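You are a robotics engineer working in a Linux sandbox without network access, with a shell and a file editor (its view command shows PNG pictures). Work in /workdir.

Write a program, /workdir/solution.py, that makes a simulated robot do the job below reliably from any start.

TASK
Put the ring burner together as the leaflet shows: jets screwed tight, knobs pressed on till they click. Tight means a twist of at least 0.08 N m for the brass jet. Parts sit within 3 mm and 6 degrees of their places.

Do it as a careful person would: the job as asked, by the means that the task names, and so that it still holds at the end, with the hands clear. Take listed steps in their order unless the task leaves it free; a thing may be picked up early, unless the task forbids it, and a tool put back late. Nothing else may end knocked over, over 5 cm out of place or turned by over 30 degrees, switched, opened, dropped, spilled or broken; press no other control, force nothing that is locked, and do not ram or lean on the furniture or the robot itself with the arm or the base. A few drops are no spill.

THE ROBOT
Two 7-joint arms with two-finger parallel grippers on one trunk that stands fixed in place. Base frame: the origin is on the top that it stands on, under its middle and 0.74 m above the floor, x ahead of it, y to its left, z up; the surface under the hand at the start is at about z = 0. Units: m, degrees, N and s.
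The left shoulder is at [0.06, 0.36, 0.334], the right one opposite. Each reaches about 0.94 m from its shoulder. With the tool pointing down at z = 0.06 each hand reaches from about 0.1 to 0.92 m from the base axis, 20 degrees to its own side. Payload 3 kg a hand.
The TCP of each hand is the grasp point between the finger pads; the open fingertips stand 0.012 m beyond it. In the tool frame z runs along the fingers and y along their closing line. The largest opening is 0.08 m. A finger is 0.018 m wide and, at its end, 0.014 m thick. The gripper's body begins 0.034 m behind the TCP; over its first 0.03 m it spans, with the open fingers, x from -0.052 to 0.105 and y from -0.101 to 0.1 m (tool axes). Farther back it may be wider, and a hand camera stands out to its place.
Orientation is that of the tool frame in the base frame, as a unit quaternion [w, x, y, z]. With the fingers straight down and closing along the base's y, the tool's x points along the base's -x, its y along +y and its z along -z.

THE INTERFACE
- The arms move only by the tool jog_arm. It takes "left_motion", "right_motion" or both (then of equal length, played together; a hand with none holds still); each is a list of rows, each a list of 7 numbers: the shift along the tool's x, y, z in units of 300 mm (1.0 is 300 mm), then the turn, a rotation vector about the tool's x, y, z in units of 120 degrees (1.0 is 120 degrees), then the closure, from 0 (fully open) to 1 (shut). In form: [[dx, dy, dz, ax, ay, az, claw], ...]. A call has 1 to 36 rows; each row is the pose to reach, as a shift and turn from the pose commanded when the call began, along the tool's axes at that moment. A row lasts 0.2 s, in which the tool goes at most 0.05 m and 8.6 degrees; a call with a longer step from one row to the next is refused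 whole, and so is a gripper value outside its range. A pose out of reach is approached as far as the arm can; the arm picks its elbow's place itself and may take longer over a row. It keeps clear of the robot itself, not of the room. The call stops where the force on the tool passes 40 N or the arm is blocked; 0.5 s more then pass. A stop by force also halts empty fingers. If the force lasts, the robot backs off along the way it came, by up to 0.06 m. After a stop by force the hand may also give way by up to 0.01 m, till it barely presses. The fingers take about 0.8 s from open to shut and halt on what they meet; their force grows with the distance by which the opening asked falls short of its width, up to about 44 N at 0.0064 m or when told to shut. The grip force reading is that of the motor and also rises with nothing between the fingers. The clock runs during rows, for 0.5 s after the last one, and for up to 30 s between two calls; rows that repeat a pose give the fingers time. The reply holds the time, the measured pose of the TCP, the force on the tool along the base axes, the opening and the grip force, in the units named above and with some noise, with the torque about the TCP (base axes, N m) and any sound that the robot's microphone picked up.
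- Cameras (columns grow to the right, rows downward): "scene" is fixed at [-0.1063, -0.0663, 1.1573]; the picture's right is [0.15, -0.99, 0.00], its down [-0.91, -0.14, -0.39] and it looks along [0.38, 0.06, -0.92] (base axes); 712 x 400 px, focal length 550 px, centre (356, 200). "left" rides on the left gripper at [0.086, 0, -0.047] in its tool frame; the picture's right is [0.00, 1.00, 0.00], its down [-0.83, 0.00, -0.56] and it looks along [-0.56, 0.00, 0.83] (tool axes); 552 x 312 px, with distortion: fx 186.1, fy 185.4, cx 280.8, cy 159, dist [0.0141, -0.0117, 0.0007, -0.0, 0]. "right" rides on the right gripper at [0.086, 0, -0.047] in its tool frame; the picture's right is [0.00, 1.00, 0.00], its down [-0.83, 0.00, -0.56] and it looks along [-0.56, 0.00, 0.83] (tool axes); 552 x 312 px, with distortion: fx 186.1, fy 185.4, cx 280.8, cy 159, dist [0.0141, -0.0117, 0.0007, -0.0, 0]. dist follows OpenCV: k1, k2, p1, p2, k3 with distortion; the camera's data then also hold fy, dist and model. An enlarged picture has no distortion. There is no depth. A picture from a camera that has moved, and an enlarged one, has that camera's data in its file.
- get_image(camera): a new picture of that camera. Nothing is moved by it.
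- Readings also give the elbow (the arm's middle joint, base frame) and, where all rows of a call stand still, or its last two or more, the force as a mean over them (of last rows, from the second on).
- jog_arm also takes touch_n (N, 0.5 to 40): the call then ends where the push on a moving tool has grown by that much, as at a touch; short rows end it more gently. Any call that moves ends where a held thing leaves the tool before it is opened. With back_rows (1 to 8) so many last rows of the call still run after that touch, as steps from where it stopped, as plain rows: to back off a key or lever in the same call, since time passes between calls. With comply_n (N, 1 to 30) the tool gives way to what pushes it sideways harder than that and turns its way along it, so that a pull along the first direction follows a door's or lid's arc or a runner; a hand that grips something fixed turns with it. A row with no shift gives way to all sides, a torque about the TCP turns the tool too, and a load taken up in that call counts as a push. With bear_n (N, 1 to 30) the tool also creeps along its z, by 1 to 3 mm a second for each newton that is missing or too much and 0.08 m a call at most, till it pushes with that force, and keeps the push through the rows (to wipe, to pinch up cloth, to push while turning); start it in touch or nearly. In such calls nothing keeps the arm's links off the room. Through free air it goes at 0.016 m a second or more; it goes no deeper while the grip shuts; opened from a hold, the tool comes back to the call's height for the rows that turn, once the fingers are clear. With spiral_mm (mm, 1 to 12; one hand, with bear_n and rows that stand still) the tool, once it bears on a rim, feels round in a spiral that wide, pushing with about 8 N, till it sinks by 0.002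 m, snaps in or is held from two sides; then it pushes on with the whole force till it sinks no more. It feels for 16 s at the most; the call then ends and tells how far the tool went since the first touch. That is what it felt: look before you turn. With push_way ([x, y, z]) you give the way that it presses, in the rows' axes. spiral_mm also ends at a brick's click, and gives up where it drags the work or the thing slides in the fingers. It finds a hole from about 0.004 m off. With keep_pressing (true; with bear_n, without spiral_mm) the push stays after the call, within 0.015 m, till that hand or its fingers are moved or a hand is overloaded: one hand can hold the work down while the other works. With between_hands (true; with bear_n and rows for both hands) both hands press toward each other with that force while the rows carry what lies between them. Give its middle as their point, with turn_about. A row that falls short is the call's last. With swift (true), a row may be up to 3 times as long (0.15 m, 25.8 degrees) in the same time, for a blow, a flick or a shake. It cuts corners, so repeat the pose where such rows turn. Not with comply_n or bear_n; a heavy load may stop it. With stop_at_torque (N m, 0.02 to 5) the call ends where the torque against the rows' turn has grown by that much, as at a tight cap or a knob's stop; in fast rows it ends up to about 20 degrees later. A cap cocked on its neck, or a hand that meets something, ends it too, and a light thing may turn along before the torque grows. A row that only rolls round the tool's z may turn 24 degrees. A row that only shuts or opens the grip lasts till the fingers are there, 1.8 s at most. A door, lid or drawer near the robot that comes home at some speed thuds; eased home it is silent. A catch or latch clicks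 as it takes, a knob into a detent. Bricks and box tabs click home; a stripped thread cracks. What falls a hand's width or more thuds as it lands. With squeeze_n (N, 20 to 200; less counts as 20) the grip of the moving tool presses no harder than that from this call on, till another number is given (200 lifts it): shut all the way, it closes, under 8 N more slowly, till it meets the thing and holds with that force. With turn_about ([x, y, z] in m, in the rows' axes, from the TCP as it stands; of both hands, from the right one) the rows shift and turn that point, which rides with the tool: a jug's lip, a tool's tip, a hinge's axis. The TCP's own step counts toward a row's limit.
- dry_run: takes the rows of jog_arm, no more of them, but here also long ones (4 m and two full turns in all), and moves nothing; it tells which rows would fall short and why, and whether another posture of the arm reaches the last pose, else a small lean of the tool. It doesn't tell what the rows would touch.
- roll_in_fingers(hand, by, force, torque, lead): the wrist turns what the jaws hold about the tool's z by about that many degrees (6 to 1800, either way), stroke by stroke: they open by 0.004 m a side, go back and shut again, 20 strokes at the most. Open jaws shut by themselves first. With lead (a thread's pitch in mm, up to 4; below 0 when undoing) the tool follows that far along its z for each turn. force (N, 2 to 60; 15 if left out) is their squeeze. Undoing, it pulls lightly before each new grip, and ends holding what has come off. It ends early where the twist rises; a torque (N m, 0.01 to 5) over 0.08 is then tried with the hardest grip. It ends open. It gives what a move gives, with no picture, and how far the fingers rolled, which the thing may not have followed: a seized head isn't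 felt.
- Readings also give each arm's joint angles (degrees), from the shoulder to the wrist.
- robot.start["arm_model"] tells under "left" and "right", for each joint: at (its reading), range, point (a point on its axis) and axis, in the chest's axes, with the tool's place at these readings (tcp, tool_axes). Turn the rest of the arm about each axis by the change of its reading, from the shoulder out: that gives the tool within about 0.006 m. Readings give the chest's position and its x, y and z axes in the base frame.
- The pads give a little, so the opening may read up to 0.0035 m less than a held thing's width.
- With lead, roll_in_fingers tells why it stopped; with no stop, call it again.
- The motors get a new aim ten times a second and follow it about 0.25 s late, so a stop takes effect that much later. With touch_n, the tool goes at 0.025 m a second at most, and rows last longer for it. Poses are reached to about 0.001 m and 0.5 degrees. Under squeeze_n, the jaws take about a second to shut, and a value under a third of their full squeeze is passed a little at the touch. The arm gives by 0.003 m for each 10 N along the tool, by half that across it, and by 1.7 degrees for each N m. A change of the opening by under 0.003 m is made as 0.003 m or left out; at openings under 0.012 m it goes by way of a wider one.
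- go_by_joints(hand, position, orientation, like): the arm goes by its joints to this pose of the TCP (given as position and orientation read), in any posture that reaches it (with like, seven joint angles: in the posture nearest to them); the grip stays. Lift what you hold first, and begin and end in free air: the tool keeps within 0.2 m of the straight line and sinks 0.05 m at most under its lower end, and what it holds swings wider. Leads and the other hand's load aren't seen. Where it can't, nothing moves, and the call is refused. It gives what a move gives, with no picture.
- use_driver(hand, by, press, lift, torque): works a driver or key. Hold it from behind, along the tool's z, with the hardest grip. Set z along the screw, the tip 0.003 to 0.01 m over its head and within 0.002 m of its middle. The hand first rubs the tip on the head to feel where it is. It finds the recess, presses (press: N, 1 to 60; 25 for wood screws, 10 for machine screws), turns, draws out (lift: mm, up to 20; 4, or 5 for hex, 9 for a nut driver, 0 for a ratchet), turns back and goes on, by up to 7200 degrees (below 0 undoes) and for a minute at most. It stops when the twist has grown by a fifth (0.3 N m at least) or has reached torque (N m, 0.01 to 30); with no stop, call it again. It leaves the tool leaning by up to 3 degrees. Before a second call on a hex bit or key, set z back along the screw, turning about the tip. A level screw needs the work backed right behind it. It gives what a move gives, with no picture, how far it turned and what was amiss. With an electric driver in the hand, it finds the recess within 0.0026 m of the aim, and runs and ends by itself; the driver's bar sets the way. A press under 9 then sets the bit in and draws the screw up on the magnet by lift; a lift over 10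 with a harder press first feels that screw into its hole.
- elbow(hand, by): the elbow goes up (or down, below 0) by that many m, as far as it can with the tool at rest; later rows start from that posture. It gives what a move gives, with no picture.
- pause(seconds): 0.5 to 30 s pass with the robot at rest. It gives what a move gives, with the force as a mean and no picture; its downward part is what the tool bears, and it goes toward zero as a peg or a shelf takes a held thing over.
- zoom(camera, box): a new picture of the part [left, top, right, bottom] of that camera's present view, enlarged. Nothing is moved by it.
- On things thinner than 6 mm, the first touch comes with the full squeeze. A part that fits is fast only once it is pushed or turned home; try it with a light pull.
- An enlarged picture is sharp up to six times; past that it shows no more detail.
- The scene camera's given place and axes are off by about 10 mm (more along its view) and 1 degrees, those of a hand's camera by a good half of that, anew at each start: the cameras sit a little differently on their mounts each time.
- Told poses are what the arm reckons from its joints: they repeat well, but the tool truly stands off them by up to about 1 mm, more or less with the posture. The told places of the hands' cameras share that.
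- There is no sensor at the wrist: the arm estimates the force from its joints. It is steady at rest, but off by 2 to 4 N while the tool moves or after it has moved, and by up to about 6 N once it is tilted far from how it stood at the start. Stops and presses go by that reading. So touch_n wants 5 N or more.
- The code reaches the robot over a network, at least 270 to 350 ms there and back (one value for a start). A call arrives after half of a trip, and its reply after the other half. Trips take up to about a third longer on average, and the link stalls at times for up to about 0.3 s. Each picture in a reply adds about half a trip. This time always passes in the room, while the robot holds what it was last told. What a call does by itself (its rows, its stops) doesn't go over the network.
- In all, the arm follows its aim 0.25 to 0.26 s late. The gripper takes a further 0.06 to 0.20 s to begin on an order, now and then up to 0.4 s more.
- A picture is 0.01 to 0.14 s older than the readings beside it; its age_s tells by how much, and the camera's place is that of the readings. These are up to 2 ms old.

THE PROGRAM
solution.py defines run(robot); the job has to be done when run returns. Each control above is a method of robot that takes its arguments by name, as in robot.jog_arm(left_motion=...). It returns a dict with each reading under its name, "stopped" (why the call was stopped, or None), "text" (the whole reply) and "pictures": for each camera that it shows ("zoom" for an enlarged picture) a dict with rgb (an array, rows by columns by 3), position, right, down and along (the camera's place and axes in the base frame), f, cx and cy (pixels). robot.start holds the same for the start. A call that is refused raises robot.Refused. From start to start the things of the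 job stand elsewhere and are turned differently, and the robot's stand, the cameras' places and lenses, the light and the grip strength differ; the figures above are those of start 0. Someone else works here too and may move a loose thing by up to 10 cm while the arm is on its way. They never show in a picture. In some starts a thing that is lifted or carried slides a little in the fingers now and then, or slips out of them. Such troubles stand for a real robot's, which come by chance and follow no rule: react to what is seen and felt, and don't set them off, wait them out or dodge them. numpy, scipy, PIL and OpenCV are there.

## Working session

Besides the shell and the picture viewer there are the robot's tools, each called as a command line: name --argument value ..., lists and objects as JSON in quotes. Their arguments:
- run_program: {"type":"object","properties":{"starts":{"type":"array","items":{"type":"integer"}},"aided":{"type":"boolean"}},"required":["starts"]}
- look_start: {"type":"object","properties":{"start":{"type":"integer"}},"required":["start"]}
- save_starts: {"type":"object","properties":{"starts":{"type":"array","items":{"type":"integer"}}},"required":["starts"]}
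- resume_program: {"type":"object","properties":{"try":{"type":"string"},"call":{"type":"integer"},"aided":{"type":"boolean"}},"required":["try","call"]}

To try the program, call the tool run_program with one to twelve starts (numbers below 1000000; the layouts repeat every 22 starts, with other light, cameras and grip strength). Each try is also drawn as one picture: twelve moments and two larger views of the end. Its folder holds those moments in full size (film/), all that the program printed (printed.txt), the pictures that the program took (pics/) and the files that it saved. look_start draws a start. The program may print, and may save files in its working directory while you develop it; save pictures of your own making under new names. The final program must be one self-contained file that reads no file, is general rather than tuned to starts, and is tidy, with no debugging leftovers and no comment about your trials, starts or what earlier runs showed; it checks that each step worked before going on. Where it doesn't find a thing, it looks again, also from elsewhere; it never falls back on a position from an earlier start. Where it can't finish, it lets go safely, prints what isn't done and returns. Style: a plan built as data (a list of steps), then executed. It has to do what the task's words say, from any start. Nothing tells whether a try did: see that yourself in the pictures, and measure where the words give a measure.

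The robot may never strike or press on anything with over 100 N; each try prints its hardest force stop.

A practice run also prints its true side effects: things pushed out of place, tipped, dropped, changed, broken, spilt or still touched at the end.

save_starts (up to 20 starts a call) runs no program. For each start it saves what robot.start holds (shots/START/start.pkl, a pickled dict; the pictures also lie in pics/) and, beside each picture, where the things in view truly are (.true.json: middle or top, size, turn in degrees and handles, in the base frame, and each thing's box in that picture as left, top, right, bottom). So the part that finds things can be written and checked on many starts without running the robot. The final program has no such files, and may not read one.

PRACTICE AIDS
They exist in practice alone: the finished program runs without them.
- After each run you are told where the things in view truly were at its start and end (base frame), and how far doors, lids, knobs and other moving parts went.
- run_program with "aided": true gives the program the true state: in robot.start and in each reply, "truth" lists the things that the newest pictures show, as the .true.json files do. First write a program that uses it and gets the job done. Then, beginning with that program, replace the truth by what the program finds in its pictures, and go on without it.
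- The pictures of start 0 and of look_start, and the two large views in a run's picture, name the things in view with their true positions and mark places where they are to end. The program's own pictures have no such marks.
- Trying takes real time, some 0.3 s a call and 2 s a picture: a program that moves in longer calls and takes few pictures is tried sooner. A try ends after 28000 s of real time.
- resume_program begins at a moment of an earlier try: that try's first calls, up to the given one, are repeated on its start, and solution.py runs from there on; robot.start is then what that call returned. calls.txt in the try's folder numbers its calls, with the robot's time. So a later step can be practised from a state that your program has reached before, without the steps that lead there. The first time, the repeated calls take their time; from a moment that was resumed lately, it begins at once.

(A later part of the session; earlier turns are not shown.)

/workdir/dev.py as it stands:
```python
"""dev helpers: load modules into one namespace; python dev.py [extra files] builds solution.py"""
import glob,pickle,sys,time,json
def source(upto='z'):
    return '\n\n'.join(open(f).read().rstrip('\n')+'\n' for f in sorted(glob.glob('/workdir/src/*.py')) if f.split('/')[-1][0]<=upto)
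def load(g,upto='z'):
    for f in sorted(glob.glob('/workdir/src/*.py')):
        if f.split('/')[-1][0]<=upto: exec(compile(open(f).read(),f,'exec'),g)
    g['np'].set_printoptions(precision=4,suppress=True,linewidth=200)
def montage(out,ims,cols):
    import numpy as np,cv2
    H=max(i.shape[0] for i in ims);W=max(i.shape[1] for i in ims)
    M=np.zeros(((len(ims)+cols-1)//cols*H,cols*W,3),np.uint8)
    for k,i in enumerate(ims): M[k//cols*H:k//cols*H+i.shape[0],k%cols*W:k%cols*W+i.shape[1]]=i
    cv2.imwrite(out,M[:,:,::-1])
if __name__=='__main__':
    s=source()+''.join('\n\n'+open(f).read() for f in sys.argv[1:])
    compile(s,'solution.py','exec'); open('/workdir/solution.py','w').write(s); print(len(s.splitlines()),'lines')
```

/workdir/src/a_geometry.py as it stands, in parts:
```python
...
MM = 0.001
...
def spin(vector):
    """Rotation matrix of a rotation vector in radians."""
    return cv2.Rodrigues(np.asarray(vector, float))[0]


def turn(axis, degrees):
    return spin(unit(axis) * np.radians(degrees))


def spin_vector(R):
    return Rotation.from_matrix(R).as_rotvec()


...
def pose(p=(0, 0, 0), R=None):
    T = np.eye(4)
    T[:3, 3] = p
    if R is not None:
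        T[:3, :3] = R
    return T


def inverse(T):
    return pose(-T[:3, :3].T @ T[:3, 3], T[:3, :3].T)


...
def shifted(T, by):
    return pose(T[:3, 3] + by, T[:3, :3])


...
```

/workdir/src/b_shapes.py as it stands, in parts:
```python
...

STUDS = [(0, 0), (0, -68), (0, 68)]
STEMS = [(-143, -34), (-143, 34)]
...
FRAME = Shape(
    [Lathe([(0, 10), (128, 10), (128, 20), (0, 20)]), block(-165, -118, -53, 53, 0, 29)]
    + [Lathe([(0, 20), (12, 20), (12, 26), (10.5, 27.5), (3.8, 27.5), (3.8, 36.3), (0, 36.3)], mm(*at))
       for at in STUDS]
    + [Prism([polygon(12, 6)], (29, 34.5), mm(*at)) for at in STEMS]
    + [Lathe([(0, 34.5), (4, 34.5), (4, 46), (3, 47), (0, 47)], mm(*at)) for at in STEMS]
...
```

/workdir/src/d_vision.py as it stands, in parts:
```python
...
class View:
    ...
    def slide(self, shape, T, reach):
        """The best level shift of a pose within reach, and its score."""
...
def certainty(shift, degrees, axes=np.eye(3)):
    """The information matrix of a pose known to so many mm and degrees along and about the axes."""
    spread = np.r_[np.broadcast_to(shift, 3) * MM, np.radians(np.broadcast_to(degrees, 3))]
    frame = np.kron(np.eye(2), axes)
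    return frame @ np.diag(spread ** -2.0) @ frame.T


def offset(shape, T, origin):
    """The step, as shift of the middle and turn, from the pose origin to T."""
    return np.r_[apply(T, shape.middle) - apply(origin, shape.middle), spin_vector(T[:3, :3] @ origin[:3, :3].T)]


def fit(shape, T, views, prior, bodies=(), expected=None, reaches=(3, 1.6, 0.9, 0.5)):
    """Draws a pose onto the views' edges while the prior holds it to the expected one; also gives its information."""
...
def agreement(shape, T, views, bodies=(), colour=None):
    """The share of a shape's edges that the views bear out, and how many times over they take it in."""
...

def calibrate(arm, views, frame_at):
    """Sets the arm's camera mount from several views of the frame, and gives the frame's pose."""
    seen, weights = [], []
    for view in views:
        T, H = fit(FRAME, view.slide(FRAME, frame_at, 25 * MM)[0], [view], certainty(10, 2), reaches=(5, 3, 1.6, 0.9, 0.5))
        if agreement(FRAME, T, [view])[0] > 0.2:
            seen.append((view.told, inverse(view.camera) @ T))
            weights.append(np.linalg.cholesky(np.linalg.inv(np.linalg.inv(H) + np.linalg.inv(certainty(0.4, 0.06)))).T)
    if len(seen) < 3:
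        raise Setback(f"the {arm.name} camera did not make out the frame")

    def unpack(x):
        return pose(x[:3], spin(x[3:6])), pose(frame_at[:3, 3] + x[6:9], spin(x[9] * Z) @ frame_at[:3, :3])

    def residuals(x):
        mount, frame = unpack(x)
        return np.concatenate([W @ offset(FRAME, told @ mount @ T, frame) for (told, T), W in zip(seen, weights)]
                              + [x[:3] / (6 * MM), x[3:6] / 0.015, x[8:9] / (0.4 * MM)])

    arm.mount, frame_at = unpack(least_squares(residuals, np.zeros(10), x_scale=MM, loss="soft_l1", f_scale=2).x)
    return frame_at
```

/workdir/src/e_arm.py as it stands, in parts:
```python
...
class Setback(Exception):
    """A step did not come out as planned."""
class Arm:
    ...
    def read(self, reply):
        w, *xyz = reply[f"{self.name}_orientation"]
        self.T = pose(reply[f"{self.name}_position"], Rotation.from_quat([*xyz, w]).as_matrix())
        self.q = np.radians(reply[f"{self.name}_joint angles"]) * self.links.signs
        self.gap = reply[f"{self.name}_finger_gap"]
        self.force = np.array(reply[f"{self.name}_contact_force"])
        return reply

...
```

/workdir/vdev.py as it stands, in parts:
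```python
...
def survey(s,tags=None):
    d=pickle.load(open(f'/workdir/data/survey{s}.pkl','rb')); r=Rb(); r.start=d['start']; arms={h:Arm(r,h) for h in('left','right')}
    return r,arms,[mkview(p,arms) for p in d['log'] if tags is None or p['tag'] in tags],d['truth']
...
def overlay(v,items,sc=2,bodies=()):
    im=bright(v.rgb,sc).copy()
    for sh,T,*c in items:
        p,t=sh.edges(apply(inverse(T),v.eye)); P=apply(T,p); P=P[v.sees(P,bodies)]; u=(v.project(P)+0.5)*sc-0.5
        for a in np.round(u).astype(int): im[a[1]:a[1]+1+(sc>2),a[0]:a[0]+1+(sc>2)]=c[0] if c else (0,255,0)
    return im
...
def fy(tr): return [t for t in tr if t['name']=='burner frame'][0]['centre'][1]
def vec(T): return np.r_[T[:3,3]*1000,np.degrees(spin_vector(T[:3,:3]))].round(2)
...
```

```bash
cd /workdir && cat src/c_kinematics.py src/e_arm.py
```

```text
# ---------------------------------------------------------------- kinematics

JOINT_OFFSETS = np.array([(0, 0, 0), (0, 0, 0), (0, 0, 0), (82.5, 0, 316), (-82.5, 0, 384), (0, 0, 0),
                          (-88, 0, 0)]) * MM
TOOL_LENGTH = 207 * MM
# Rods that cover the arm: link (-1 is the foot), both ends and radius in mm, number of balls.
RODS = [(-1, (0, 0, -290), (0, 0, -210), 72, 3), (-1, (-85, 0, -290), (-50, 0, -255), 70, 2),
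        (0, (0, 0, -140), (0, -25, -70), 58, 2), (0, (0, -70, 0), (0, 70, 0), 58, 4),
        (1, (0, 25, 70), (0, 0, 210), 57, 4), (2, (50, 35, 265), (50, 35, 265), 57, 1),
        (3, (0, -58, 0), (0, 58, 0), 55, 3), (3, (-50, -35, 50), (-82.5, 0, 100), 57, 2),
        (4, (0, 0, -240), (0, -10, -190), 55, 2), (4, (0, -45, -145), (0, -85, -50), 38, 4),
        (4, (0, 0, 0), (0, -80, 0), 50, 3), (5, (-45, 0, -10), (-45, 0, -10), 52, 1),
        (6, (0, 0, -42), (0, 0, 75), 47, 4), (6, (0, -72, 140), (0, 72, 140), 38, 5),
        (6, (-32, 0, 143), (55, 0, 128), 27, 3), (6, (88, 0, 147), (88, 0, 147), 20, 1),
        (6, (0, -45, 195), (0, 45, 195), 20, 4)]
BALL_LINK, BALL_AT, BALL_RADIUS = map(np.array, zip(*[
    (link, at * MM, radius * MM) for link, a, b, radius, count in RODS for at in np.linspace(a, b, count)]))
HAND_BALLS = (BALL_LINK == 6) & (BALL_AT[:, 2] > 0.1)
UPPER_BALLS = (BALL_LINK >= 0) & (BALL_LINK <= 4)
BALL_PAIRS = np.nonzero((BALL_LINK[:, None] - BALL_LINK >= 4) & (BALL_LINK < 2)
                        | HAND_BALLS[:, None] & (BALL_LINK >= 2) & (BALL_LINK <= 4))
# Postures to start a search from: turn of the first joint off the target's bearing, then joints two to six.
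SEEDS = [(0, 0, 0, 125, 0, 55), (0, 45, 0, 70, 0, 65)] + [
    np.multiply(seed, (side, 1, side, 1, side, 1)) for side in (1, -1)
    for seed in [(-35, 30, 35, 125, -25, 35), (-70, 50, 60, 145, -60, 30), (0, 30, 0, 155, 150, 0),
                 (-40, 45, 35, 155, -120, 25)]]


class Linkage:
    """One arm's kinematics. Joint angles are in radians and count alike for both arms."""

    def __init__(self, model, chest):
        self.shoulder = np.array(chest) + model['point'][0]
        self.signs = np.where(np.arange(7) % 2, 1, np.sign(model['axis'][0][2]))
        self.low, self.high = np.sort(np.radians(model['range']) * self.signs[:, None], axis=1).T
        self.side = np.sign(self.shoulder[1])

    def frames(self, q):
        R = np.broadcast_to(np.eye(3), q.shape[:-1] + (3, 3))
        p = np.broadcast_to(self.shoulder, q.shape[:-1] + (3,))
        turns, places = [], []
        for joint, offset in enumerate(JOINT_OFFSETS):
            p = p + R @ offset
            a, b = (2, 0) if joint % 2 else (0, 1)
            cos, sin = np.cos(q[..., joint, None]), np.sin(q[..., joint, None])
            before, R = R, R.copy()
            R[..., a] = cos * before[..., a] + sin * before[..., b]
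            R[..., b] = cos * before[..., b] - sin * before[..., a]
            turns.append(R)
            places.append(p)
        return np.stack(turns, -3), np.stack(places, -2)

    def tool(self, q):
        R, p = self.frames(q)
        T = np.tile(np.eye(4), q.shape[:-1] + (1, 1))
        T[..., :3, :3], T[..., :3, 3] = R[..., 6, :, :], p[..., 6, :] + TOOL_LENGTH * R[..., 6, :, 2]
        return T

    def balls(self, q):
        R, p = self.frames(q)
        centres = p[..., BALL_LINK, :] + np.einsum('...bij,bj->...bi', R[..., BALL_LINK, :, :], BALL_AT)
        centres[..., BALL_LINK < 0, :] = self.shoulder + BALL_AT[BALL_LINK < 0]
        return centres

    def own_clearance(self, balls):
        a, b = BALL_PAIRS
        return (np.linalg.norm(balls[..., a, :] - balls[..., b, :], axis=-1) - BALL_RADIUS[a] - BALL_RADIUS[b]).min(-1)

    def play(self, q):
        """How far the nearest joint is from its stop, in degrees."""
        return np.degrees(np.minimum(q - self.low, self.high - q).min(-1))

    def follow(self, q, targets, rounds=6):
        """The postures nearest to q that reach the targets, and which of them do."""
        for _ in range(rounds):
            R, p = self.frames(q)
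            tcp = p[:, 6] + TOOL_LENGTH * R[:, 6, :, 2]
            axes = np.stack([R[:, joint, :, 1 if joint % 2 else 2] for joint in range(7)], 1)
            J = np.concatenate([np.cross(axes, tcp[:, None] - p), 0.2 * axes], 2)
            error = np.c_[targets[:, :3, 3] - tcp, 0.2 * spin_vector(targets[:, :3, :3] @ R[:, 6].transpose(0, 2, 1))]
            step = (J @ np.linalg.solve(J.transpose(0, 2, 1) @ J + 1e-4 * np.eye(6), error[..., None]))[..., 0]
            step /= np.maximum(1, np.abs(step).max(1, keepdims=True) / 0.4)
            q = np.clip(q + step, self.low, self.high)
        return q, np.linalg.norm(error, axis=1) < 0.5 * MM

    def trace(self, q, path):
        """The postures along a path of poses, or None where the arm can't follow it."""
        postures = [q]
        for target in path:
            q, reached = self.follow(postures[-1][None], target[None])
            if not reached[0]:
                return None
            postures.append(q[0])
        return np.array(postures)

    def postures(self, targets):
        """For each target and each seed a posture, and whether it reaches the target."""
        way = targets[:, :3, 3] - TOOL_LENGTH * targets[:, :3, 2] - self.shoulder
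        q = np.tile(np.radians(np.c_[SEEDS, np.zeros(len(SEEDS))]), (len(targets), 1))
        q[:, 0] += np.repeat(np.arctan2(way[:, 1], way[:, 0]), len(SEEDS))
        targets = np.repeat(targets, len(SEEDS), axis=0)
        rest = self.tool(q)[:, :3, :3].transpose(0, 2, 1) @ targets[:, :3, :3]
        roll = np.arctan2(rest[:, 1, 0] - rest[:, 0, 1], rest[:, 0, 0] + rest[:, 1, 1])
        middle = (self.low[6] + self.high[6]) / 2
        q[:, 6] = middle + (roll - middle + np.pi) % (2 * np.pi) - np.pi
        q, reached = self.follow(np.clip(q, self.low, self.high), targets, rounds=14)
        return q.reshape(-1, len(SEEDS), 7), reached.reshape(-1, len(SEEDS))
# ---------------------------------------------------------------- one arm

FULL_GAP = 80 * MM
PICTURE_SIZE, PICTURE_CENTRE, PICTURE_FOCUS = np.array([552, 312]), np.array([280.8, 159]), 186


class Setback(Exception):
    """A step did not come out as planned."""


class Arm:
    def __init__(self, robot, name):
        self.robot, self.name = robot, name
        self.links = Linkage(robot.start["arm_model"][name], robot.start["chest position"])
        self.mount = np.eye(4)
        self.held = self.held_at = None
        self.read(robot.start)
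        self.closure = float(np.clip(1 - self.gap / FULL_GAP, 0, 1))

    def read(self, reply):
        w, *xyz = reply[f"{self.name}_orientation"]
        self.T = pose(reply[f"{self.name}_position"], Rotation.from_quat([*xyz, w]).as_matrix())
        self.q = np.radians(reply[f"{self.name}_joint angles"]) * self.links.signs
        self.gap = reply[f"{self.name}_finger_gap"]
        self.force = np.array(reply[f"{self.name}_contact_force"])
        return reply

    def call(self, control, **arguments):
        try:
            return self.read(getattr(self.robot, control)(**arguments))
        except self.robot.Refused as refusal:
            raise Setback(f"{control} was refused: {refusal}") from None

    def motion(self, path):
        steps = [inverse(self.T) @ T for T in path]
        return {f"{self.name}_motion": [
            [*map(float, step[:3, 3] / 0.3), *map(float, np.degrees(spin_vector(step[:3, :3])) / 120), self.closure]
            for step in steps]}

    def jog(self, path, **options):
        return self.call("jog_arm", **self.motion(path), **options)

    def can_follow(self, path):
        return "fall short" not in self.robot.dry_run(**self.motion(path))["text"]

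    def glide(self, goal, step=30 * MM, step_degrees=6.0):
        """Moves along the straight way to the goal, easing in and out."""
        distance, degrees = apart(self.T, goal)
        count = int(np.ceil(1.5 * max(distance / step, degrees / step_degrees, 0.1)))
        path = blend(self.T, goal, (1 - np.cos(np.pi * np.arange(1, count + 1) / count)) / 2)
        for first in range(0, count, 36):
            self.arrived(self.jog(path[first:first + 36]), path[first:first + 36][-1])

    def swing(self, q):
        """Moves by the joints into the posture q."""
        T = self.links.tool(q)
        *xyz, w = map(float, Rotation.from_matrix(T[:3, :3]).as_quat())
        self.arrived(self.call("go_by_joints", hand=self.name, position=T[:3, 3].tolist(), orientation=[w, *xyz],
                               like=np.degrees(q * self.links.signs).tolist()), T)

    def arrived(self, reply, goal):
        distance, degrees = apart(self.T, goal)
        if reply["stopped"] or distance > 6 * MM or degrees > 3:
            raise Setback(f"the {self.name} arm did not arrive: {reply['stopped'] or 'out of reach'}")

    def set_gap(self, gap, **options):
        self.closure = float(np.clip(1 - gap / FULL_GAP, 0, 1))
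        return self.call("jog_arm", **{f"{self.name}_motion": [[0, 0, 0, 0, 0, 0, self.closure]]}, **options)

    def pixels(self, points, T=None):
        """Where the points lie in the hand camera's whole picture with the tool at T."""
        seen = apply(inverse((self.T if T is None else T) @ CAMERA @ self.mount), points)
        return PICTURE_CENTRE + PICTURE_FOCUS * seen[..., :2] / np.maximum(seen[..., 2:], 10 * MM)

    def look(self, points, border=0.0):
        """An enlarged picture that takes in the points and a border around them."""
        around = np.reshape(points, (-1, 1, 3)) + border * np.vstack([np.eye(3), -np.eye(3)])
        pixels = np.clip(self.pixels(around.reshape(-1, 3)), 0, PICTURE_SIZE)
        half = PICTURE_SIZE / 2 * max(1 / 6, *np.ptp(pixels, axis=0) / PICTURE_SIZE)
        middle = np.clip((pixels.min(0) + pixels.max(0)) / 2, half, PICTURE_SIZE - half)
        box = [int(round(edge)) for edge in (*middle - half, *middle + half)]
        return View(self.robot.zoom(camera=self.name, box=box)["pictures"]["zoom"], self)
```

```bash
cd /workdir && cat src/f_room.py exp6.py
```

```text
# ---------------------------------------------------------------- keeping clear

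FAR = 40 * MM
TRAVEL_HEIGHT = 0.17
WALL = Shape([block(800, 900, -1500, 1500, 0, 1500)], step=100)
LEAFLET = Shape([Prism([[(0, 0), (200, 270), (240, 270), (240, 0)]], (-240, 240), ON_EDGE)], step=30)
POLE = Shape([block(-100, 92, -28, 28, 60, 128), Lathe([(0, 0), (48, 0), (48, 110), (28, 110), (28, 950), (0, 950)])],
             step=30)
FOOT = Shape([Prism([[(74, -40), (74, 40), (25, 97), (-20, 97), (-155, 75), (-155, -75), (-20, -97), (25, -97)]],
                    (0, 18)), Lathe([(0, 0), (70, 0), (58, 100), (56, 200), (0, 200)])], step=20)


def clearance(points, bodies, radii=0.0):
    """The least distance, up to FAR, from each set of points or balls to the placed shapes."""
    gaps = np.full(points.shape[:-1], FAR)
    radii = np.broadcast_to(radii, gaps.shape)
    low, high = points.reshape(-1, 3).min(0), points.reshape(-1, 3).max(0)
    for shape, T in bodies:
        middle = apply(T, shape.middle)
        if np.linalg.norm(middle - np.clip(middle, low, high)) < shape.radius + radii.max() + FAR:
            near = np.linalg.norm(points - middle, axis=-1) < shape.radius + radii + FAR
            gaps[near] = np.minimum(gaps[near], shape.distance(apply(inverse(T), points[near])) - radii[near])
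    return gaps.min(-1)


def hand_points(gap):
    return np.vstack([PALM.skin(10 * MM)] + [apply(T, FINGER.skin(5 * MM)) for T in finger_places(gap)])


class Room:
    """The two arms among everything that they must not hit."""

    def __init__(self, robot):
        self.arms = [Arm(robot, "left"), Arm(robot, "right")]
        self.fixtures = [(WALL, np.eye(4)), (POLE, np.eye(4))]
        self.fixtures += [(FOOT, pose(arm.links.shoulder * (1, 1, 0))) for arm in self.arms]
        self.leaflet = [(LEAFLET, pose((0.52, y, 0))) for y in (-0.4, 0, 0.4)]
        self.things = []

    def other(self, arm):
        return self.arms[arm is self.arms[0]]

    def bodies(self, *left_out):
        return self.fixtures + self.leaflet + [
            (thing.shape, thing.T) for thing in self.things if thing.T is not None and thing not in left_out]

    @staticmethod
    def parked(arm):
        return np.radians([75 * arm.links.side, -15, 0, 130, 0, 65, 0])

    def arm_clearance(self, arm, q, beside=None):
        """How far the links keep from the room, from each other and from the other arm in the posture beside."""
        balls = arm.links.balls(q)
        moving = BALL_LINK >= 1
        links = moving & ~HAND_BALLS
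        other = self.other(arm)
        others = other.links.balls(self.parked(other) if beside is None else beside)
        across = np.linalg.norm(balls[:, moving, None] - others, axis=-1) - BALL_RADIUS[moving, None] - BALL_RADIUS
        return np.min([arm.links.own_clearance(balls), across.min((1, 2)) - 10 * MM,
                       clearance(balls[:, links], self.bodies(), BALL_RADIUS[links]),
                       (balls[:, links, 2] - BALL_RADIUS[links]).min(1) - 20 * MM], axis=0)

    def postures(self, arm, targets):
        """The easiest posture for each target and its cost, which is infinite where there is none."""
        q, reached = arm.links.postures(targets)
        costs = np.full(reached.shape, np.inf)
        if reached.any():
            room, play = self.arm_clearance(arm, q[reached]), arm.links.play(q[reached])
            twist = np.abs(q[reached][:, [2, 4]]).sum(1) + 0.2 * np.abs(q[reached][:, 6])
            straight = np.maximum(0.6 - q[reached][:, 3], 0)
            costs[reached] = np.where((room > 8 * MM) & (play > 4), twist + 8 * straight + 3 * (1 - room / FAR)
                                      + 3 * np.maximum(1 - play / 20, 0), np.inf)
        best = costs.argmin(1)
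        return q[np.arange(len(q)), best], costs.min(1)

    def load_points(self, arm):
        points = hand_points(arm.gap)
        return np.vstack([points, apply(arm.held_at, arm.held.shape.skin())]) if arm.held else points

    def raised(self, arm, q, points):
        """The posture at travelling height that a straight move from q leads to, or None."""
        T = arm.links.tool(q)
        rise = TRAVEL_HEIGHT - apply(T, points)[:, 2].min()
        if rise < 5 * MM:
            return q
        outward = unit((T[:3, 3] - arm.links.shoulder) * (1, 1, 0))
        for lean in (0, 0.3, -0.3, 0.7):
            postures = arm.links.trace(q, between(T, shifted(T, rise * (Z + lean * outward)), 30 * MM))
            if postures is None or arm.links.play(postures[1:]).min() < 2:
                continue
            room = self.arm_clearance(arm, postures)
            hand = clearance(apply_all(arm.links.tool(postures), points), self.bodies(arm.held))
            if room.min() > min(room[0], 8 * MM) - 3 * MM and hand.min() > min(hand[0], 8 * MM) - 3 * MM:
                return postures[-1]
        return None

    def swing_is_clear(self, arm, start, end, points):
        q = np.linspace(start, end, int(np.degrees(np.abs(end - start).max()) / 4) + 3)
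        poses = arm.links.tool(q)
        hand = apply_all(poses, points[::3])
        room = np.minimum(self.arm_clearance(arm, q, self.other(arm).q), clearance(hand, self.bodies(arm.held)))
        return (room.min() >= min(room[0], room[-1], 20 * MM) - 2 * MM and hand[..., 2].min() > TRAVEL_HEIGHT - 0.03
                and poses[:, 2, 3].min() > poses[[0, -1], 2, 3].min() - 0.045)

    def swings(self, arm, start, end, points):
        """Postures to swing through from start to end."""
        middle = (start + end) / 2
        ready = np.radians([0, -10, 0, 120, 0, 65, 0])
        detours = [[], [middle - np.radians([0, 15, 0, 0, 0, 0, 0])], [middle - np.radians([0, 25, 0, 25, 0, 0, 0])],
                   [ready + middle * (1, 0, 0, 0, 0, 0, 1)],
                   [ready + q * (1, 0, 0, 0, 0, 0, 1) for q in (start, end)]]
        for detour in detours:
            stops = [start, *detour, end]
            if all(self.swing_is_clear(arm, a, b, points) for a, b in zip(stops, stops[1:])):
                return stops[1:]
        raise Setback(f"the {arm.name} arm finds no clear way")

    def rise(self, arm):
        q = self.raised(arm, arm.q, self.load_points(arm))
        if q is None:
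            raise Setback(f"the {arm.name} arm has no room to rise")
        if q is not arm.q:
            arm.glide(arm.links.tool(q))

    def travel(self, arm, q):
        """Takes the arm over everything to the posture q."""
        other = self.other(arm)
        if np.abs(other.q - self.parked(other)).max() > 0.2:
            self.rise(other)
            for stop in self.swings(other, other.q, self.parked(other), self.load_points(other)):
                other.swing(stop)
        points = self.load_points(arm)
        above = self.raised(arm, q, points)
        if above is None:
            raise Setback(f"the {arm.name} arm has no room to come down")
        self.rise(arm)
        for stop in self.swings(arm, arm.q, above, points):
            arm.swing(stop)
        if above is not q:
            arm.glide(arm.links.tool(q))

    def station(self, arm, eye, points):
        """Brings the hand camera to the eye point, turned so that it sees the points past the fingers."""
        turns = [pointing_down(yaw, tilt) for yaw in range(0, 360, 15) for tilt in (-35, -25, -15, 0, 15, 30)]
        poses = np.array([pose(eye - R @ CAMERA[:3, 3], R) for R in turns])
        spread = np.array([np.abs((arm.pixels(points, T) - (280, 120)) / (260, 120)).max() for T in poses])
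        poses, spread = poses[np.argsort(spread)[:48]], np.sort(spread)[:48]
        q, costs = self.postures(arm, poses)
        costs += 6 * spread
        costs[clearance(apply_all(poses, self.load_points(arm)), self.bodies(arm.held)) < 20 * MM] = np.inf
        if not np.isfinite(costs.min()):
            raise Setback(f"the {arm.name} camera can't get there")
        self.travel(arm, q[costs.argmin()])
import pickle, time
LOG=[]
def keep(v,arm,tag):
    p=dict(v.picture); p['rgb']=cv2.imencode('.png',p['rgb'])[1]; p.update(tag=tag,hand=arm.name,T=arm.T,q=arm.q,gap=arm.gap,oq=ROOM.other(arm).q); LOG.append(p)
def run(robot):
    global ROOM
    t0=time.time(); ROOM=room=Room(robot)
    truth={}
    z=robot.zoom
    def zoom(**k):
        r=z(**k)
        for t in r.get('truth') or []:
            if isinstance(t,dict): truth[(t['name'],tuple(t['centre']))]=t
        return r
    robot.zoom=zoom
    for t in robot.start['truth']: truth[(t['name'],tuple(t['centre']))]=t
    fy=[t for t in truth.values() if t['name']=='burner frame'][0]['centre'][1]
    F=pose((0.38,fy,0.01))
    for arm,ys in zip(room.arms,[(0.48,0.24,0.0),(-0.64,-0.42,-0.2)]):
        for y in ys:
            try: room.station(arm,np.array([0.31,y,0.38]),np.array([(x,y+d,0) for x in(0.09,0.6) for d in(-0.2,0.2)]))
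            except Setback as e: print('SETBACK',y,e); continue
            for x in(0.21,0.47):
                for d in(-0.1,0.1):
                    keep(arm.look([(x+a,y+d+b,0.01) for a in(-0.14,0.14) for b in(-0.12,0.12)]),arm,'survey')
        room.leaflet=[(LEAFLET,pose((0.52,fy,0)))]
        pts=apply(F,np.array([(0,-85,30),(0,85,30),(-155,-45,40),(-155,45,40),(15,0,30)])*MM)
        for e in [(-170,0,190),(-60,-130,190),(-60,130,190),(60,0,210),(-60,0,230)]:
            try: room.station(arm,apply(F,np.array(e)*MM),pts)
            except Setback as ex: print('SETBACK',e,ex); continue
            keep(arm.look(pts),arm,'calib')
        keep(arm.look(apply(arm.T,[(0,-.05,0),(0,.05,0)]),0.02),arm,'fingers')
    pickle.dump(dict(log=LOG,truth=list(truth.values()),start={k:v for k,v in robot.start.items() if k!='pictures'}),open('log.pkl','wb'))
    print('real',time.time()-t0,t0)
```

```bash
cd /workdir && cat > tmp/t7.py <<'E'
exec(open('/workdir/vdev.py').read())
for s in map(int,sys.argv[1:]):
    r,arms,V,tr=survey(s,['calib']); ims=[]
    F=pose((0.38,fy(tr),0.01))
    for v in V:
        t=time.time()
        T0,sc=v.slide(FRAME,F,25*MM)
        T,H=fit(FRAME,T0,[v],certainty(10,2),reaches=(5,3,1.6,0.9,0.5))
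        print(s,v.arm.name,round(sc,2),vec(inverse(F)@T0)[:2],vec(inverse(F)@T),np.round(agreement(FRAME,T,[v]),2),round(time.time()-t,1))
        ims.append(overlay(v,[(FRAME,T)],1))
    dev.montage(f'tmp/a{s}.png',ims,3)
E
python tmp/t7.py 0 3 5 9 12 16
```

```text
0 left 0.22 [10.03  3.64] [ 5.42  3.47 -2.32 -0.18 -0.06  0.3 ] [0.45 0.68] 0.3
0 left 0.22 [-3.2  -0.38] [-6.65  3.29 -3.08  0.2  -0.06  0.3 ] [0.45 0.67] 0.2
0 left 0.12 [ 5.97 -1.9 ] [ 6.01 -4.1  -0.95 -0.53 -0.52  0.53] [0.39 0.45] 0.2
0 left 0.24 [ 0.89 -4.9 ] [-2.67 -6.02 -3.17 -0.21 -0.03  0.39] [0.46 0.75] 0.2
0 left 0.22 [ 3.93 -4.47] [ 4.21 -3.44 -4.23 -0.15 -0.52  0.22] [0.41 0.55] 0.2
0 right 0.31 [ 2.72 -3.43] [ 3.07 -2.81 -1.15 -0.08 -0.25  0.1 ] [0.46 0.67] 0.1
0 right 0.27 [ 3.02 -2.99] [ 3.75 -0.62 -1.51 -0.04 -0.74 -0.03] [0.45 0.77] 0.1
0 right 0.33 [ 0.04 -5.11] [-0.45 -3.73 -0.75 -0.32 -0.34  0.28] [0.45 0.78] 0.1
0 right 0.37 [1.63 2.82] [ 0.26  2.98 -2.31  0.42 -0.38  0.04] [0.49 0.75] 0.1
0 right 0.26 [3.15 0.85] [ 3.18  1.58 -1.91 -0.   -0.58  0.28] [0.38 0.56] 0.1
3 left 0.29 [ 6.91 -1.13] [ 3.   -1.21  5.05 -0.11 -0.   -0.08] [0.46 0.66] 0.2
3 left 0.3 [-0.31  5.62] [-0.61  1.55  5.63 -0.21  0.06  0.05] [0.43 0.57] 0.2
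3 left 0.21 [ 1.96 -6.49] [ 0.35 -1.56  5.85 -0.01 -0.46  0.22] [0.43 0.45] 0.2
3 left 0.4 [-4.75 -2.07] [-2.31 -1.4   4.95  0.13 -0.38  0.06] [0.49 0.73] 0.2
3 left 0.3 [5.24 0.01] [ 4.81 -0.26  2.85  0.04  0.18  0.01] [0.46 0.66] 0.1
3 right 0.24 [ 6.9  -0.01] [ 6.15  0.16 -3.52 -0.23  1.63  0.23] [0.43 0.61] 0.2
3 right 0.35 [-0.01 -6.17] [-0.15 -4.79 -1.82  0.42  0.1   0.23] [0.45 0.7 ] 0.1
3 right 0.24 [-2.02 -4.57] [-2.42 -4.35 -4.    0.53 -0.43  0.62] [0.42 0.79] 0.2
3 right 0.31 [4.82 4.93] [ 4.3   5.94 -3.42 -0.34 -0.46  0.4 ] [0.45 0.73] 0.2
3 right 0.29 [-0.   -5.16] [-0.39 -4.72 -3.92  0.63  0.4   0.23] [0.41 0.68] 0.2
5 left 0.08 [16.55  7.78] [ 11.37   3.03 -15.17  -0.6    6.3   -0.84] [0.27 0.73] 0.4
5 left 0.12 [-0.1   1.83] [ -5.98   9.41 -14.94   0.21   0.62   0.41] [0.29 0.63] 0.4
5 left 0.06 [10.35  0.62] [11.3   4.89  4.24  1.8  -0.13  0.69] [0.14 0.4 ] 0.3
5 left 0.11 [ 6.22 -4.18] [  0.28  -5.69 -14.32  -2.82   3.66   0.03] [0.19 0.74] 0.3
5 left 0.1 [ 1.7 -0. ] [ 2.   -0.23  1.03 -5.1  -0.54  0.61] [0.14 0.67] 0.3
5 right 0.18 [-2.44 -2.29] [-2.11 -2.25 -4.56  0.31 -0.1   0.06] [0.38 0.64] 0.2
5 right 0.22 [-3.76  2.23] [-3.81  2.91 -0.32  0.03 -0.07 -0.08] [0.25 0.66] 0.1
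5 right 0.15 [2.05 2.05] [ 1.45  2.75 -7.58  1.76  1.24  0.29] [0.34 0.78] 0.3
5 right 0.22 [ 3.08 -1.34] [ -3.39  -0.6  -10.81  -0.14   0.3    0.34] [0.48 0.77] 0.2
5 right 0.17 [-3.49  1.71] [-3.14  3.5  -9.9   0.44 -0.32  0.11] [0.46 0.69] 0.2
9 left 0.15 [-1.68  0.27] [ -0.16  -0.41 -11.34  -0.18   1.9    0.08] [0.47 0.7 ] 0.3
9 left 0.22 [ 2.63 -7.14] [ -0.37   1.01 -11.51  -0.49  -0.49   0.18] [0.47 0.69] 0.3
9 left 0.13 [3.52 5.99] [  0.72  -3.22 -11.15   0.72   0.23   0.24] [0.44 0.49] 0.3
9 left 0.17 [ 8.48 -1.5 ] [ -0.73  -0.37 -11.6    0.36  -0.79   0.27] [0.5  0.75] 0.3
9 left 0.16 [-0.38  5.14] [  2.25   5.47 -10.51   0.86  -0.45   0.24] [0.44 0.58] 0.2
9 right 0.12 [13.74 -4.36] [13.42 -4.39 -5.59  0.67  2.81  0.25] [0.12 0.69] 0.2
9 right 0.12 [13.69  4.56] [14.33  0.53  2.82 -0.07 -1.48 -0.39] [0.12 0.75] 0.2
9 right 0.19 [  2.34 -13.6 ] [ 1.26 -7.8  -3.09  1.83 -0.19  0.24] [0.33 0.8 ] 0.3
9 right 0.19 [6.27 4.24] [-0.67  8.24 -7.28  0.31 -1.05  0.03] [0.47 0.75] 0.2
9 right 0.15 [2.75 2.4 ] [ 2.94  3.5  -4.82 -2.72  5.23 -0.51] [0.25 0.55] 0.2
12 left 0.31 [ 3.42 -0.55] [ 2.16  0.3  -1.61  0.61  0.38 -0.21] [0.48 0.67] 0.1
12 left 0.24 [-0.1   1.85] [-0.71  3.09 -2.19 -0.56  0.37 -0.19] [0.45 0.61] 0.2
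12 left 0.21 [0. 0.] [ 0.16 -1.18 -0.19  0.5  -0.87  0.18] [0.44 0.46] 0.2
12 left 0.38 [-1.57 -0.67] [-2.33  0.04 -0.89 -0.24 -0.9  -0.08] [0.5  0.75] 0.1
12 left 0.34 [1.75 1.72] [ 0.58  0.63 -2.91  0.5   0.77 -0.42] [0.47 0.69] 0.2
12 right 0.17 [ 2.12 -2.3 ] [-0.37 -2.58 -1.53  0.17  3.45 -0.25] [0.31 0.6 ] 0.1
12 right 0.27 [ 0.   -1.24] [-0.06 -1.67  2.58  0.18  0.29  0.33] [0.41 0.68] 0.2
12 right 0.26 [-5.15  2.44] [-3.81 -0.13  3.11 -0.29 -0.45 -0.06] [0.5  0.77] 0.2
12 right 0.32 [2.37 0.73] [ 2.91 -0.82  2.25  0.27  0.06 -0.33] [0.51 0.73] 0.1
12 right 0.28 [-0.01 -1.72] [-1.24 -2.83  3.72 -0.14  0.04 -0.21] [0.48 0.68] 0.2
16 left 0.27 [ 3.4  -0.56] [ 2.28 -0.27 -2.53 -0.    0.24 -0.48] [0.51 0.68] 0.2
16 left 0.33 [ 0.11 -1.85] [ 0.12 -0.36 -1.95 -0.37  0.22 -0.39] [0.46 0.61] 0.2
16 left 0.22 [1.24 0.33] [ 2.1  -1.34 -1.78  0.08 -0.47 -0.21] [0.47 0.46] 0.2
16 left 0.41 [ 2.37 -0.73] [ 0.64 -1.15 -2.48  0.03 -0.4  -0.34] [0.51 0.75] 0.2
16 left 0.38 [-0.  0.] [ 0.2   0.12 -2.67 -0.16  0.43 -0.38] [0.52 0.68] 0.1
16 right 0.14 [-3.87 -5.72] [-6.07 -4.92  0.4  -0.12  3.48 -0.39] [0.28 0.61] 0.1
16 right 0.27 [-5.05  5.81] [-4.02  4.74 -0.09 -0.3   0.15 -0.37] [0.35 0.65] 0.2
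16 right 0.14 [-3.1   4.46] [-2.21  9.08  3.37  0.1  -0.63 -0.03] [0.46 0.74] 0.2
16 right 0.22 [ 1.48 -4.09] [ 3.81 -7.38  2.7  -0.11 -0.19 -0.33] [0.51 0.71] 0.2
16 right 0.21 [-5.2   6.85] [-4.65  4.3   5.53 -0.05  0.22 -0.32] [0.51 0.65] 0.2
```

```bash
cd /workdir && python - <<'E'
s=open('src/d_vision.py').read()
i=s.index('def calibrate')
s=s[:i]+'''def calibrate(arm, views, frame_at):
    """Sets the arm's camera mount from several views of the frame, and gives the frame's pose."""

    def unpack(x):
        return pose(x[:3], spin(x[3:6])), pose((*x[6:8], BOARD_TOP), spin(x[8] * Z))

    def residuals(x, sightings):
        mount, frame = unpack(x)
        return np.concatenate([W @ offset(FRAME, told @ mount @ T, frame) for told, T, W in sightings]
                              + [x[:3] / (8 * MM), x[3:6] / 0.015])

    for reach, depths in (30, range(-24, 25, 4)), (6, (0,)), (2, (0,)):
        sightings = []
        for view in views:
            T = max((view.slide(FRAME, shifted(frame_at, depth * MM * Z), reach * MM) for depth in depths),
                    key=lambda found: found[1])[0]
            T, H = fit(FRAME, T, [view], certainty(10, 1))
            if agreement(FRAME, T, [view])[0] > 0.3:
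                spread = np.linalg.inv(H) + np.linalg.inv(certainty(0.4, 0.06))
                sightings.append((view.told, inverse(view.camera) @ T, np.linalg.cholesky(np.linalg.inv(spread)).T))
        if len(sightings) < 3:
            raise Setback(f"the {arm.name} camera did not make out the frame")
        start = np.r_[np.zeros(6), frame_at[:2, 3], spin_vector(frame_at[:3, :3])[2]]
        arm.mount, frame_at = unpack(least_squares(residuals, start, args=(sightings,), x_scale=MM,
                                                   loss="soft_l1", f_scale=2).x)
    return frame_at
'''
open('src/d_vision.py','w').write(s)
s=open('src/b_shapes.py').read()
s=s.replace("STUDS = [","BOARD_TOP = 10 * MM\nSTUDS = [",1)
open('src/b_shapes.py','w').write(s)
E
cat > tmp/t5.py <<'E'
exec(open('/workdir/vdev.py').read())
out={}
for s in map(int,sys.argv[1:]):
    r,arms,V,tr=survey(s,['calib']); ims=[]
    for h,a in arms.items():
        vs=[v for v in V if v.arm is a]; t=time.time()
        try: F=calibrate(a,vs,pose((0.385,fy(tr)-0.006,0.01),turn(Z,1)))
        except Setback as e: print(s,e); continue
        print(s,h,vec(a.mount),vec(shifted(F,(-.38,-fy(tr),-.01)))[[0,1,5]],np.round([agreement(FRAME,F,[v])[0] for v in vs],2),round(time.time()-t,1))
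        pickle.dump((a.mount,F),open(f'data/mount{s}{h}.pkl','wb'))
E
(python tmp/t5.py 0 1 2 3 4 5 6 7 8 9 10 > tmp/o1 &  python tmp/t5.py 11 12 13 14 15 16 17 18 19 20 21 > tmp/o2; wait); cat tmp/o1 tmp/o2
```

```text
0 left [-2.69 -1.84 -4.97  0.16 -0.5   0.59] [ 0.16 -0.25 -0.41] [0.44 0.45 0.34 0.47 0.39] 2.6
0 right [ 1.25 -0.01 -2.46  0.19  0.43 -0.08] [ 0.36 -0.23  0.39] [0.47 0.39 0.42 0.45 0.36] 2.4
1 left [ 4.49  1.04  2.96  0.24  0.12 -0.7 ] [-0.71  0.43  0.09] [0.46 0.44 0.39 0.5  0.45] 2.7
1 right [ 3.07 -4.14 -4.45  0.22  0.04  0.03] [ 0.31 -0.57  0.01] [0.32 0.31 0.36 0.44 0.42] 2.3
2 the left camera did not make out the frame
2 right [-2.78 -5.96 -9.99  0.24  0.   -0.2 ] [-0.28 -0.53 -0.02] [0.46 0.4  0.36 0.35 0.4 ] 2.2
3 left [-0.05 -5.36  2.49 -0.08  0.06 -0.04] [ 0.07 -0.22  0.09] [0.45 0.41 0.39 0.49 0.44] 2.6
3 right [ 8.03  0.22 -3.2  -0.35 -0.61  0.2 ] [ 1.02  0.65 -0.04] [0.34 0.41 0.39 0.42 0.41] 2.5
4 left [ 2.71 -1.14 -8.06 -0.08  0.3  -0.22] [1.2  0.65 0.33] [0.46 0.38 0.37 0.42 0.41] 2.5
4 right [ 1.73 -0.58 -9.09  0.56  0.21  0.08] [0.56 0.62 0.08] [0.41 0.49 0.51 0.42 0.47] 2.4
5 left [ -3.89  -2.77 -18.57  -0.29  -0.31  -0.15] [1.02 0.77 0.26] [0.47 0.43 0.38 0.46 0.46] 2.8
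5 right [-0.87  5.26 -9.45  0.37 -0.49 -0.04] [-0.17  1.01  0.11] [0.47 0.45 0.43 0.43 0.43] 2.9
6 left [ 5.6   1.06  1.92  0.09 -0.48  0.12] [-0.48  0.56  0.06] [0.41 0.44 0.38 0.45 0.36] 2.9
6 right [ 0.31 -2.91 -1.85  0.35 -0.14 -0.55] [ 0.2  -0.42  0.41] [0.4  0.37 0.38 0.43 0.34] 2.8
7 left [ -0.36   1.21 -14.22  -0.26  -0.38  -0.03] [0.94 1.26 0.23] [0.49 0.49 0.44 0.5  0.5 ] 2.7
7 right [ 0.4   1.41 -1.31 -0.94  0.09  0.07] [-0.24  0.22  0.09] [0.44 0.39 0.39 0.45 0.44] 2.7
8 left [-2.94 -6.91  3.28 -0.17 -0.4  -0.36] [-0.14  1.69  0.47] [0.41 0.33 0.32 0.45 0.4 ] 2.6
8 right [ 1.71  0.46 -3.67  0.56  0.2   0.11] [-0.61 -0.29  0.16] [0.47 0.39 0.41 0.46 0.45] 2.3
9 left [  0.35   3.59 -10.83  -0.61  -0.12   0.25] [ 0.25 -0.24 -0.03] [0.48 0.47 0.43 0.49 0.42] 2.6
9 right [ 3.55 -3.35 -9.39 -0.59  0.63  0.03] [1.23 0.27 0.41] [0.43 0.41 0.4  0.42 0.38] 2.4
10 left [-5.71  2.2  -8.69  0.28  0.65 -0.39] [0.33 1.72 0.63] [0.45 0.41 0.35 0.45 0.42] 2.4
10 right [ 2.47 -1.88  3.64 -0.38 -0.41  0.21] [-0.69 -1.05 -0.1 ] [0.38 0.35 0.44 0.41 0.41] 2.4
11 left [  2.38  -1.1  -12.42   0.35  -0.15  -0.21] [ 0.52  0.38 -0.04] [0.45 0.34 0.38 0.44 0.44] 2.6
11 right [-1.77 -1.71  4.56  0.14  0.33 -0.09] [-0.14  0.38  0.11] [0.36 0.41 0.43 0.4  0.43] 2.3
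12 left [ 1.98 -3.46 -2.49 -0.59 -0.4  -0.51] [-0.62  1.08  0.06] [0.48 0.44 0.42 0.5  0.44] 2.6
12 right [ 1.3   1.96  3.81  0.3   0.19 -0.23] [ 0.15 -0.6   0.09] [0.48 0.38 0.44 0.48 0.47] 2.5
13 left [ 2.23 -1.98 -2.68 -0.1   0.16 -0.62] [0.33 1.42 0.67] [0.43 0.4  0.38 0.48 0.43] 2.7
13 right [-2.18  1.78 -4.66  0.07  0.56 -0.04] [-0.66  0.25  0.21] [0.45 0.46 0.43 0.49 0.46] 2.5
14 left [-0.45 -1.03 -7.1   0.31 -0.62  0.72] [1.6  1.36 0.1 ] [0.47 0.4  0.41 0.49 0.48] 2.5
14 right [  0.68  -6.18 -13.5    0.13  -0.04  -0.45] [-0.74  0.12 -0.03] [0.39 0.39 0.35 0.35 0.39] 2.6
15 left [ 3.24 -3.3  11.88 -0.19 -0.21  0.07] [1.85 0.65 0.15] [0.45 0.37 0.42 0.5  0.45] 2.6
15 right [-1.67  3.18 -2.62 -0.29  0.05 -0.03] [-0.13  0.77  0.11] [0.45 0.44 0.41 0.39 0.44] 2.4
16 left [-1.37 -0.67 -2.56 -0.29  0.25 -0.74] [0.61 0.25 0.38] [0.51 0.44 0.46 0.52 0.51] 2.7
16 right [-4.16  4.02  6.47 -0.1   0.05 -0.31] [ 0.18  0.6  -0.01] [0.49 0.45 0.41 0.43 0.49] 2.7
17 left [ 0.95 -1.44  2.32  0.04  0.05 -0.53] [-0.21 -1.25 -0.31] [0.43 0.43 0.32 0.45 0.4 ] 2.9
17 right [-3.79  0.56 -2.3  -0.03 -0.26 -0.69] [1.5  0.01 0.34] [0.5  0.46 0.45 0.48 0.44] 2.6
18 the left camera did not make out the frame
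18 right [-6.22  5.03 -8.67  0.06  0.3   0.27] [ 0.79  0.12 -0.06] [0.35 0.44 0.43 0.32 0.4 ] 2.7
19 left [ 4.22  4.39  1.15 -0.15 -0.16  0.61] [-0.34  0.75 -0.27] [0.41 0.44 0.39 0.44 0.38] 2.4
19 right [ 1.77  1.52 -4.41  0.19  0.22  0.26] [ 0.1  -0.58  0.05] [0.43 0.39 0.41 0.43 0.4 ] 2.5
20 left [ 4.06 -4.84 10.94  0.11 -0.11 -0.4 ] [-1.39 -1.02 -0.14] [0.41 0.45 0.39 0.49 0.46] 2.7
20 right [ 3.2   1.7  -7.78  0.05  0.23 -0.8 ] [1.09 0.34 0.45] [0.42 0.36 0.4  0.45 0.35] 2.5
21 the left camera did not make out the frame
21 right [ 5.02  1.82 -1.89 -0.85  0.04 -0.73] [-0.22 -0.49  0.3 ] [0.46 0.4  0.41 0.46 0.35] 2.4
```

```bash
cd /workdir && cat > tmp/t7.py <<'E'
exec(open('/workdir/vdev.py').read())
ims=[]
for s in map(int,sys.argv[1:]):
    r,arms,V,tr=survey(s,['calib'])
    F=pose((0.38,fy(tr),0.01))
    for v in V:
        if v.arm.name!='left': continue
        t=time.time()
        res=[v.slide(FRAME,shifted(F,d*MM*Z),30*MM) for d in range(-24,25,4)]
        T0,sc=max(res,key=lambda f:f[1])
        T,H=fit(FRAME,T0,[v],certainty(10,1))
        print(s,v.arm.name,np.round([r[1] for r in res],2),vec(inverse(F)@T0)[:3],vec(inverse(F)@T),np.round(agreement(FRAME,T,[v]),2),round(time.time()-t,1))
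        ims.append(overlay(v,[(FRAME,T)],1))
dev.montage(f'tmp/a.png',[ims[i] for i in (0,1,3,5,6,8,10,11,13)],3)
E
python tmp/t7.py 2 18 21
```

```text
2 left [0.07 0.08 0.11 0.13 0.15 0.23 0.32 0.29 0.19 0.14 0.12 0.09 0.09] [-0.  0.  0.] [ 0.34  0.3   0.41  0.47  0.11 -0.14] [0.4  0.63] 0.2
2 left [0.13 0.16 0.17 0.18 0.2  0.23 0.25 0.22 0.16 0.14 0.12 0.1  0.09] [ 0.  0. -0.] [ 0.19  0.71 -0.09  0.    0.08 -0.05] [0.37 0.56] 0.2
2 left [0.08 0.08 0.11 0.15 0.14 0.15 0.22 0.2  0.18 0.13 0.09 0.08 0.09] [ 0. -0.  0.] [ 0.03  1.99  2.14  0.52 -1.04  0.36] [0.35 0.45] 0.3
2 left [0.1  0.11 0.14 0.17 0.25 0.29 0.35 0.32 0.22 0.17 0.13 0.11 0.1 ] [-0.81  1.41  0.  ] [-0.08  1.19  0.04 -0.53 -0.56 -0.1 ] [0.41 0.74] 0.2
2 left [0.08 0.08 0.09 0.1  0.12 0.22 0.3  0.28 0.19 0.13 0.08 0.06 0.06] [0. 0. 0.] [-0.02  0.01  0.1   0.25  0.21 -0.4 ] [0.38 0.68] 0.2
18 left [0.08 0.09 0.13 0.16 0.18 0.25 0.29 0.26 0.19 0.15 0.12 0.11 0.07] [4.62 3.4  0.  ] [ 2.52  2.79  1.64 -0.31  0.23  0.16] [0.39 0.64] 0.2
18 left [0.11 0.12 0.15 0.17 0.18 0.21 0.23 0.25 0.2  0.15 0.12 0.1  0.1 ] [-1.67 -1.82  4.  ] [-1.28 -0.42  2.87 -0.44 -0.18  0.2 ] [0.34 0.56] 0.2
18 left [0.08 0.07 0.09 0.1  0.11 0.16 0.19 0.18 0.14 0.14 0.09 0.09 0.09] [ 4.7  -2.22  0.  ] [ 4.22  0.61  2.49 -0.18 -0.42  0.35] [0.37 0.44] 0.3
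18 left [0.11 0.12 0.13 0.16 0.24 0.31 0.36 0.37 0.25 0.17 0.14 0.12 0.1 ] [ 3.12 -2.1   4.  ] [ 2.04 -2.6   1.77  0.25 -0.45  0.21] [0.39 0.74] 0.2
18 left [0.08 0.07 0.07 0.09 0.14 0.22 0.28 0.27 0.18 0.13 0.07 0.06 0.06] [3.49 1.73 0.  ] [ 2.86  2.6   0.59 -0.19  0.26  0.27] [0.37 0.69] 0.2
21 left [0.08 0.1  0.12 0.14 0.16 0.21 0.32 0.32 0.22 0.2  0.14 0.11 0.11] [2.36 2.18 0.  ] [ 1.01  2.41  1.23 -0.08 -0.14  0.22] [0.47 0.67] 0.2
21 left [0.12 0.15 0.17 0.21 0.23 0.31 0.32 0.24 0.21 0.2  0.19 0.18 0.14] [-1.56  2.05  0.  ] [-1.86  1.91  1.15  0.05  0.13  0.27] [0.47 0.66] 0.2
21 left [0.08 0.1  0.11 0.12 0.15 0.18 0.22 0.24 0.19 0.14 0.1  0.1  0.09] [1.   2.57 4.  ] [ 1.15  1.24  1.81 -0.1  -0.31  0.42] [0.41 0.45] 0.2
21 left [0.12 0.16 0.16 0.21 0.3  0.37 0.44 0.35 0.26 0.18 0.16 0.14 0.1 ] [-1.57 -0.68  0.  ] [-1.05 -0.06  1.09 -0.09 -0.13  0.32] [0.48 0.74] 0.2
21 left [0.08 0.07 0.09 0.13 0.17 0.23 0.3  0.28 0.18 0.13 0.11 0.06 0.07] [0. 0. 0.] [ 0.8  -0.02  0.93  0.07 -0.33  0.19] [0.44 0.53] 0.2
```

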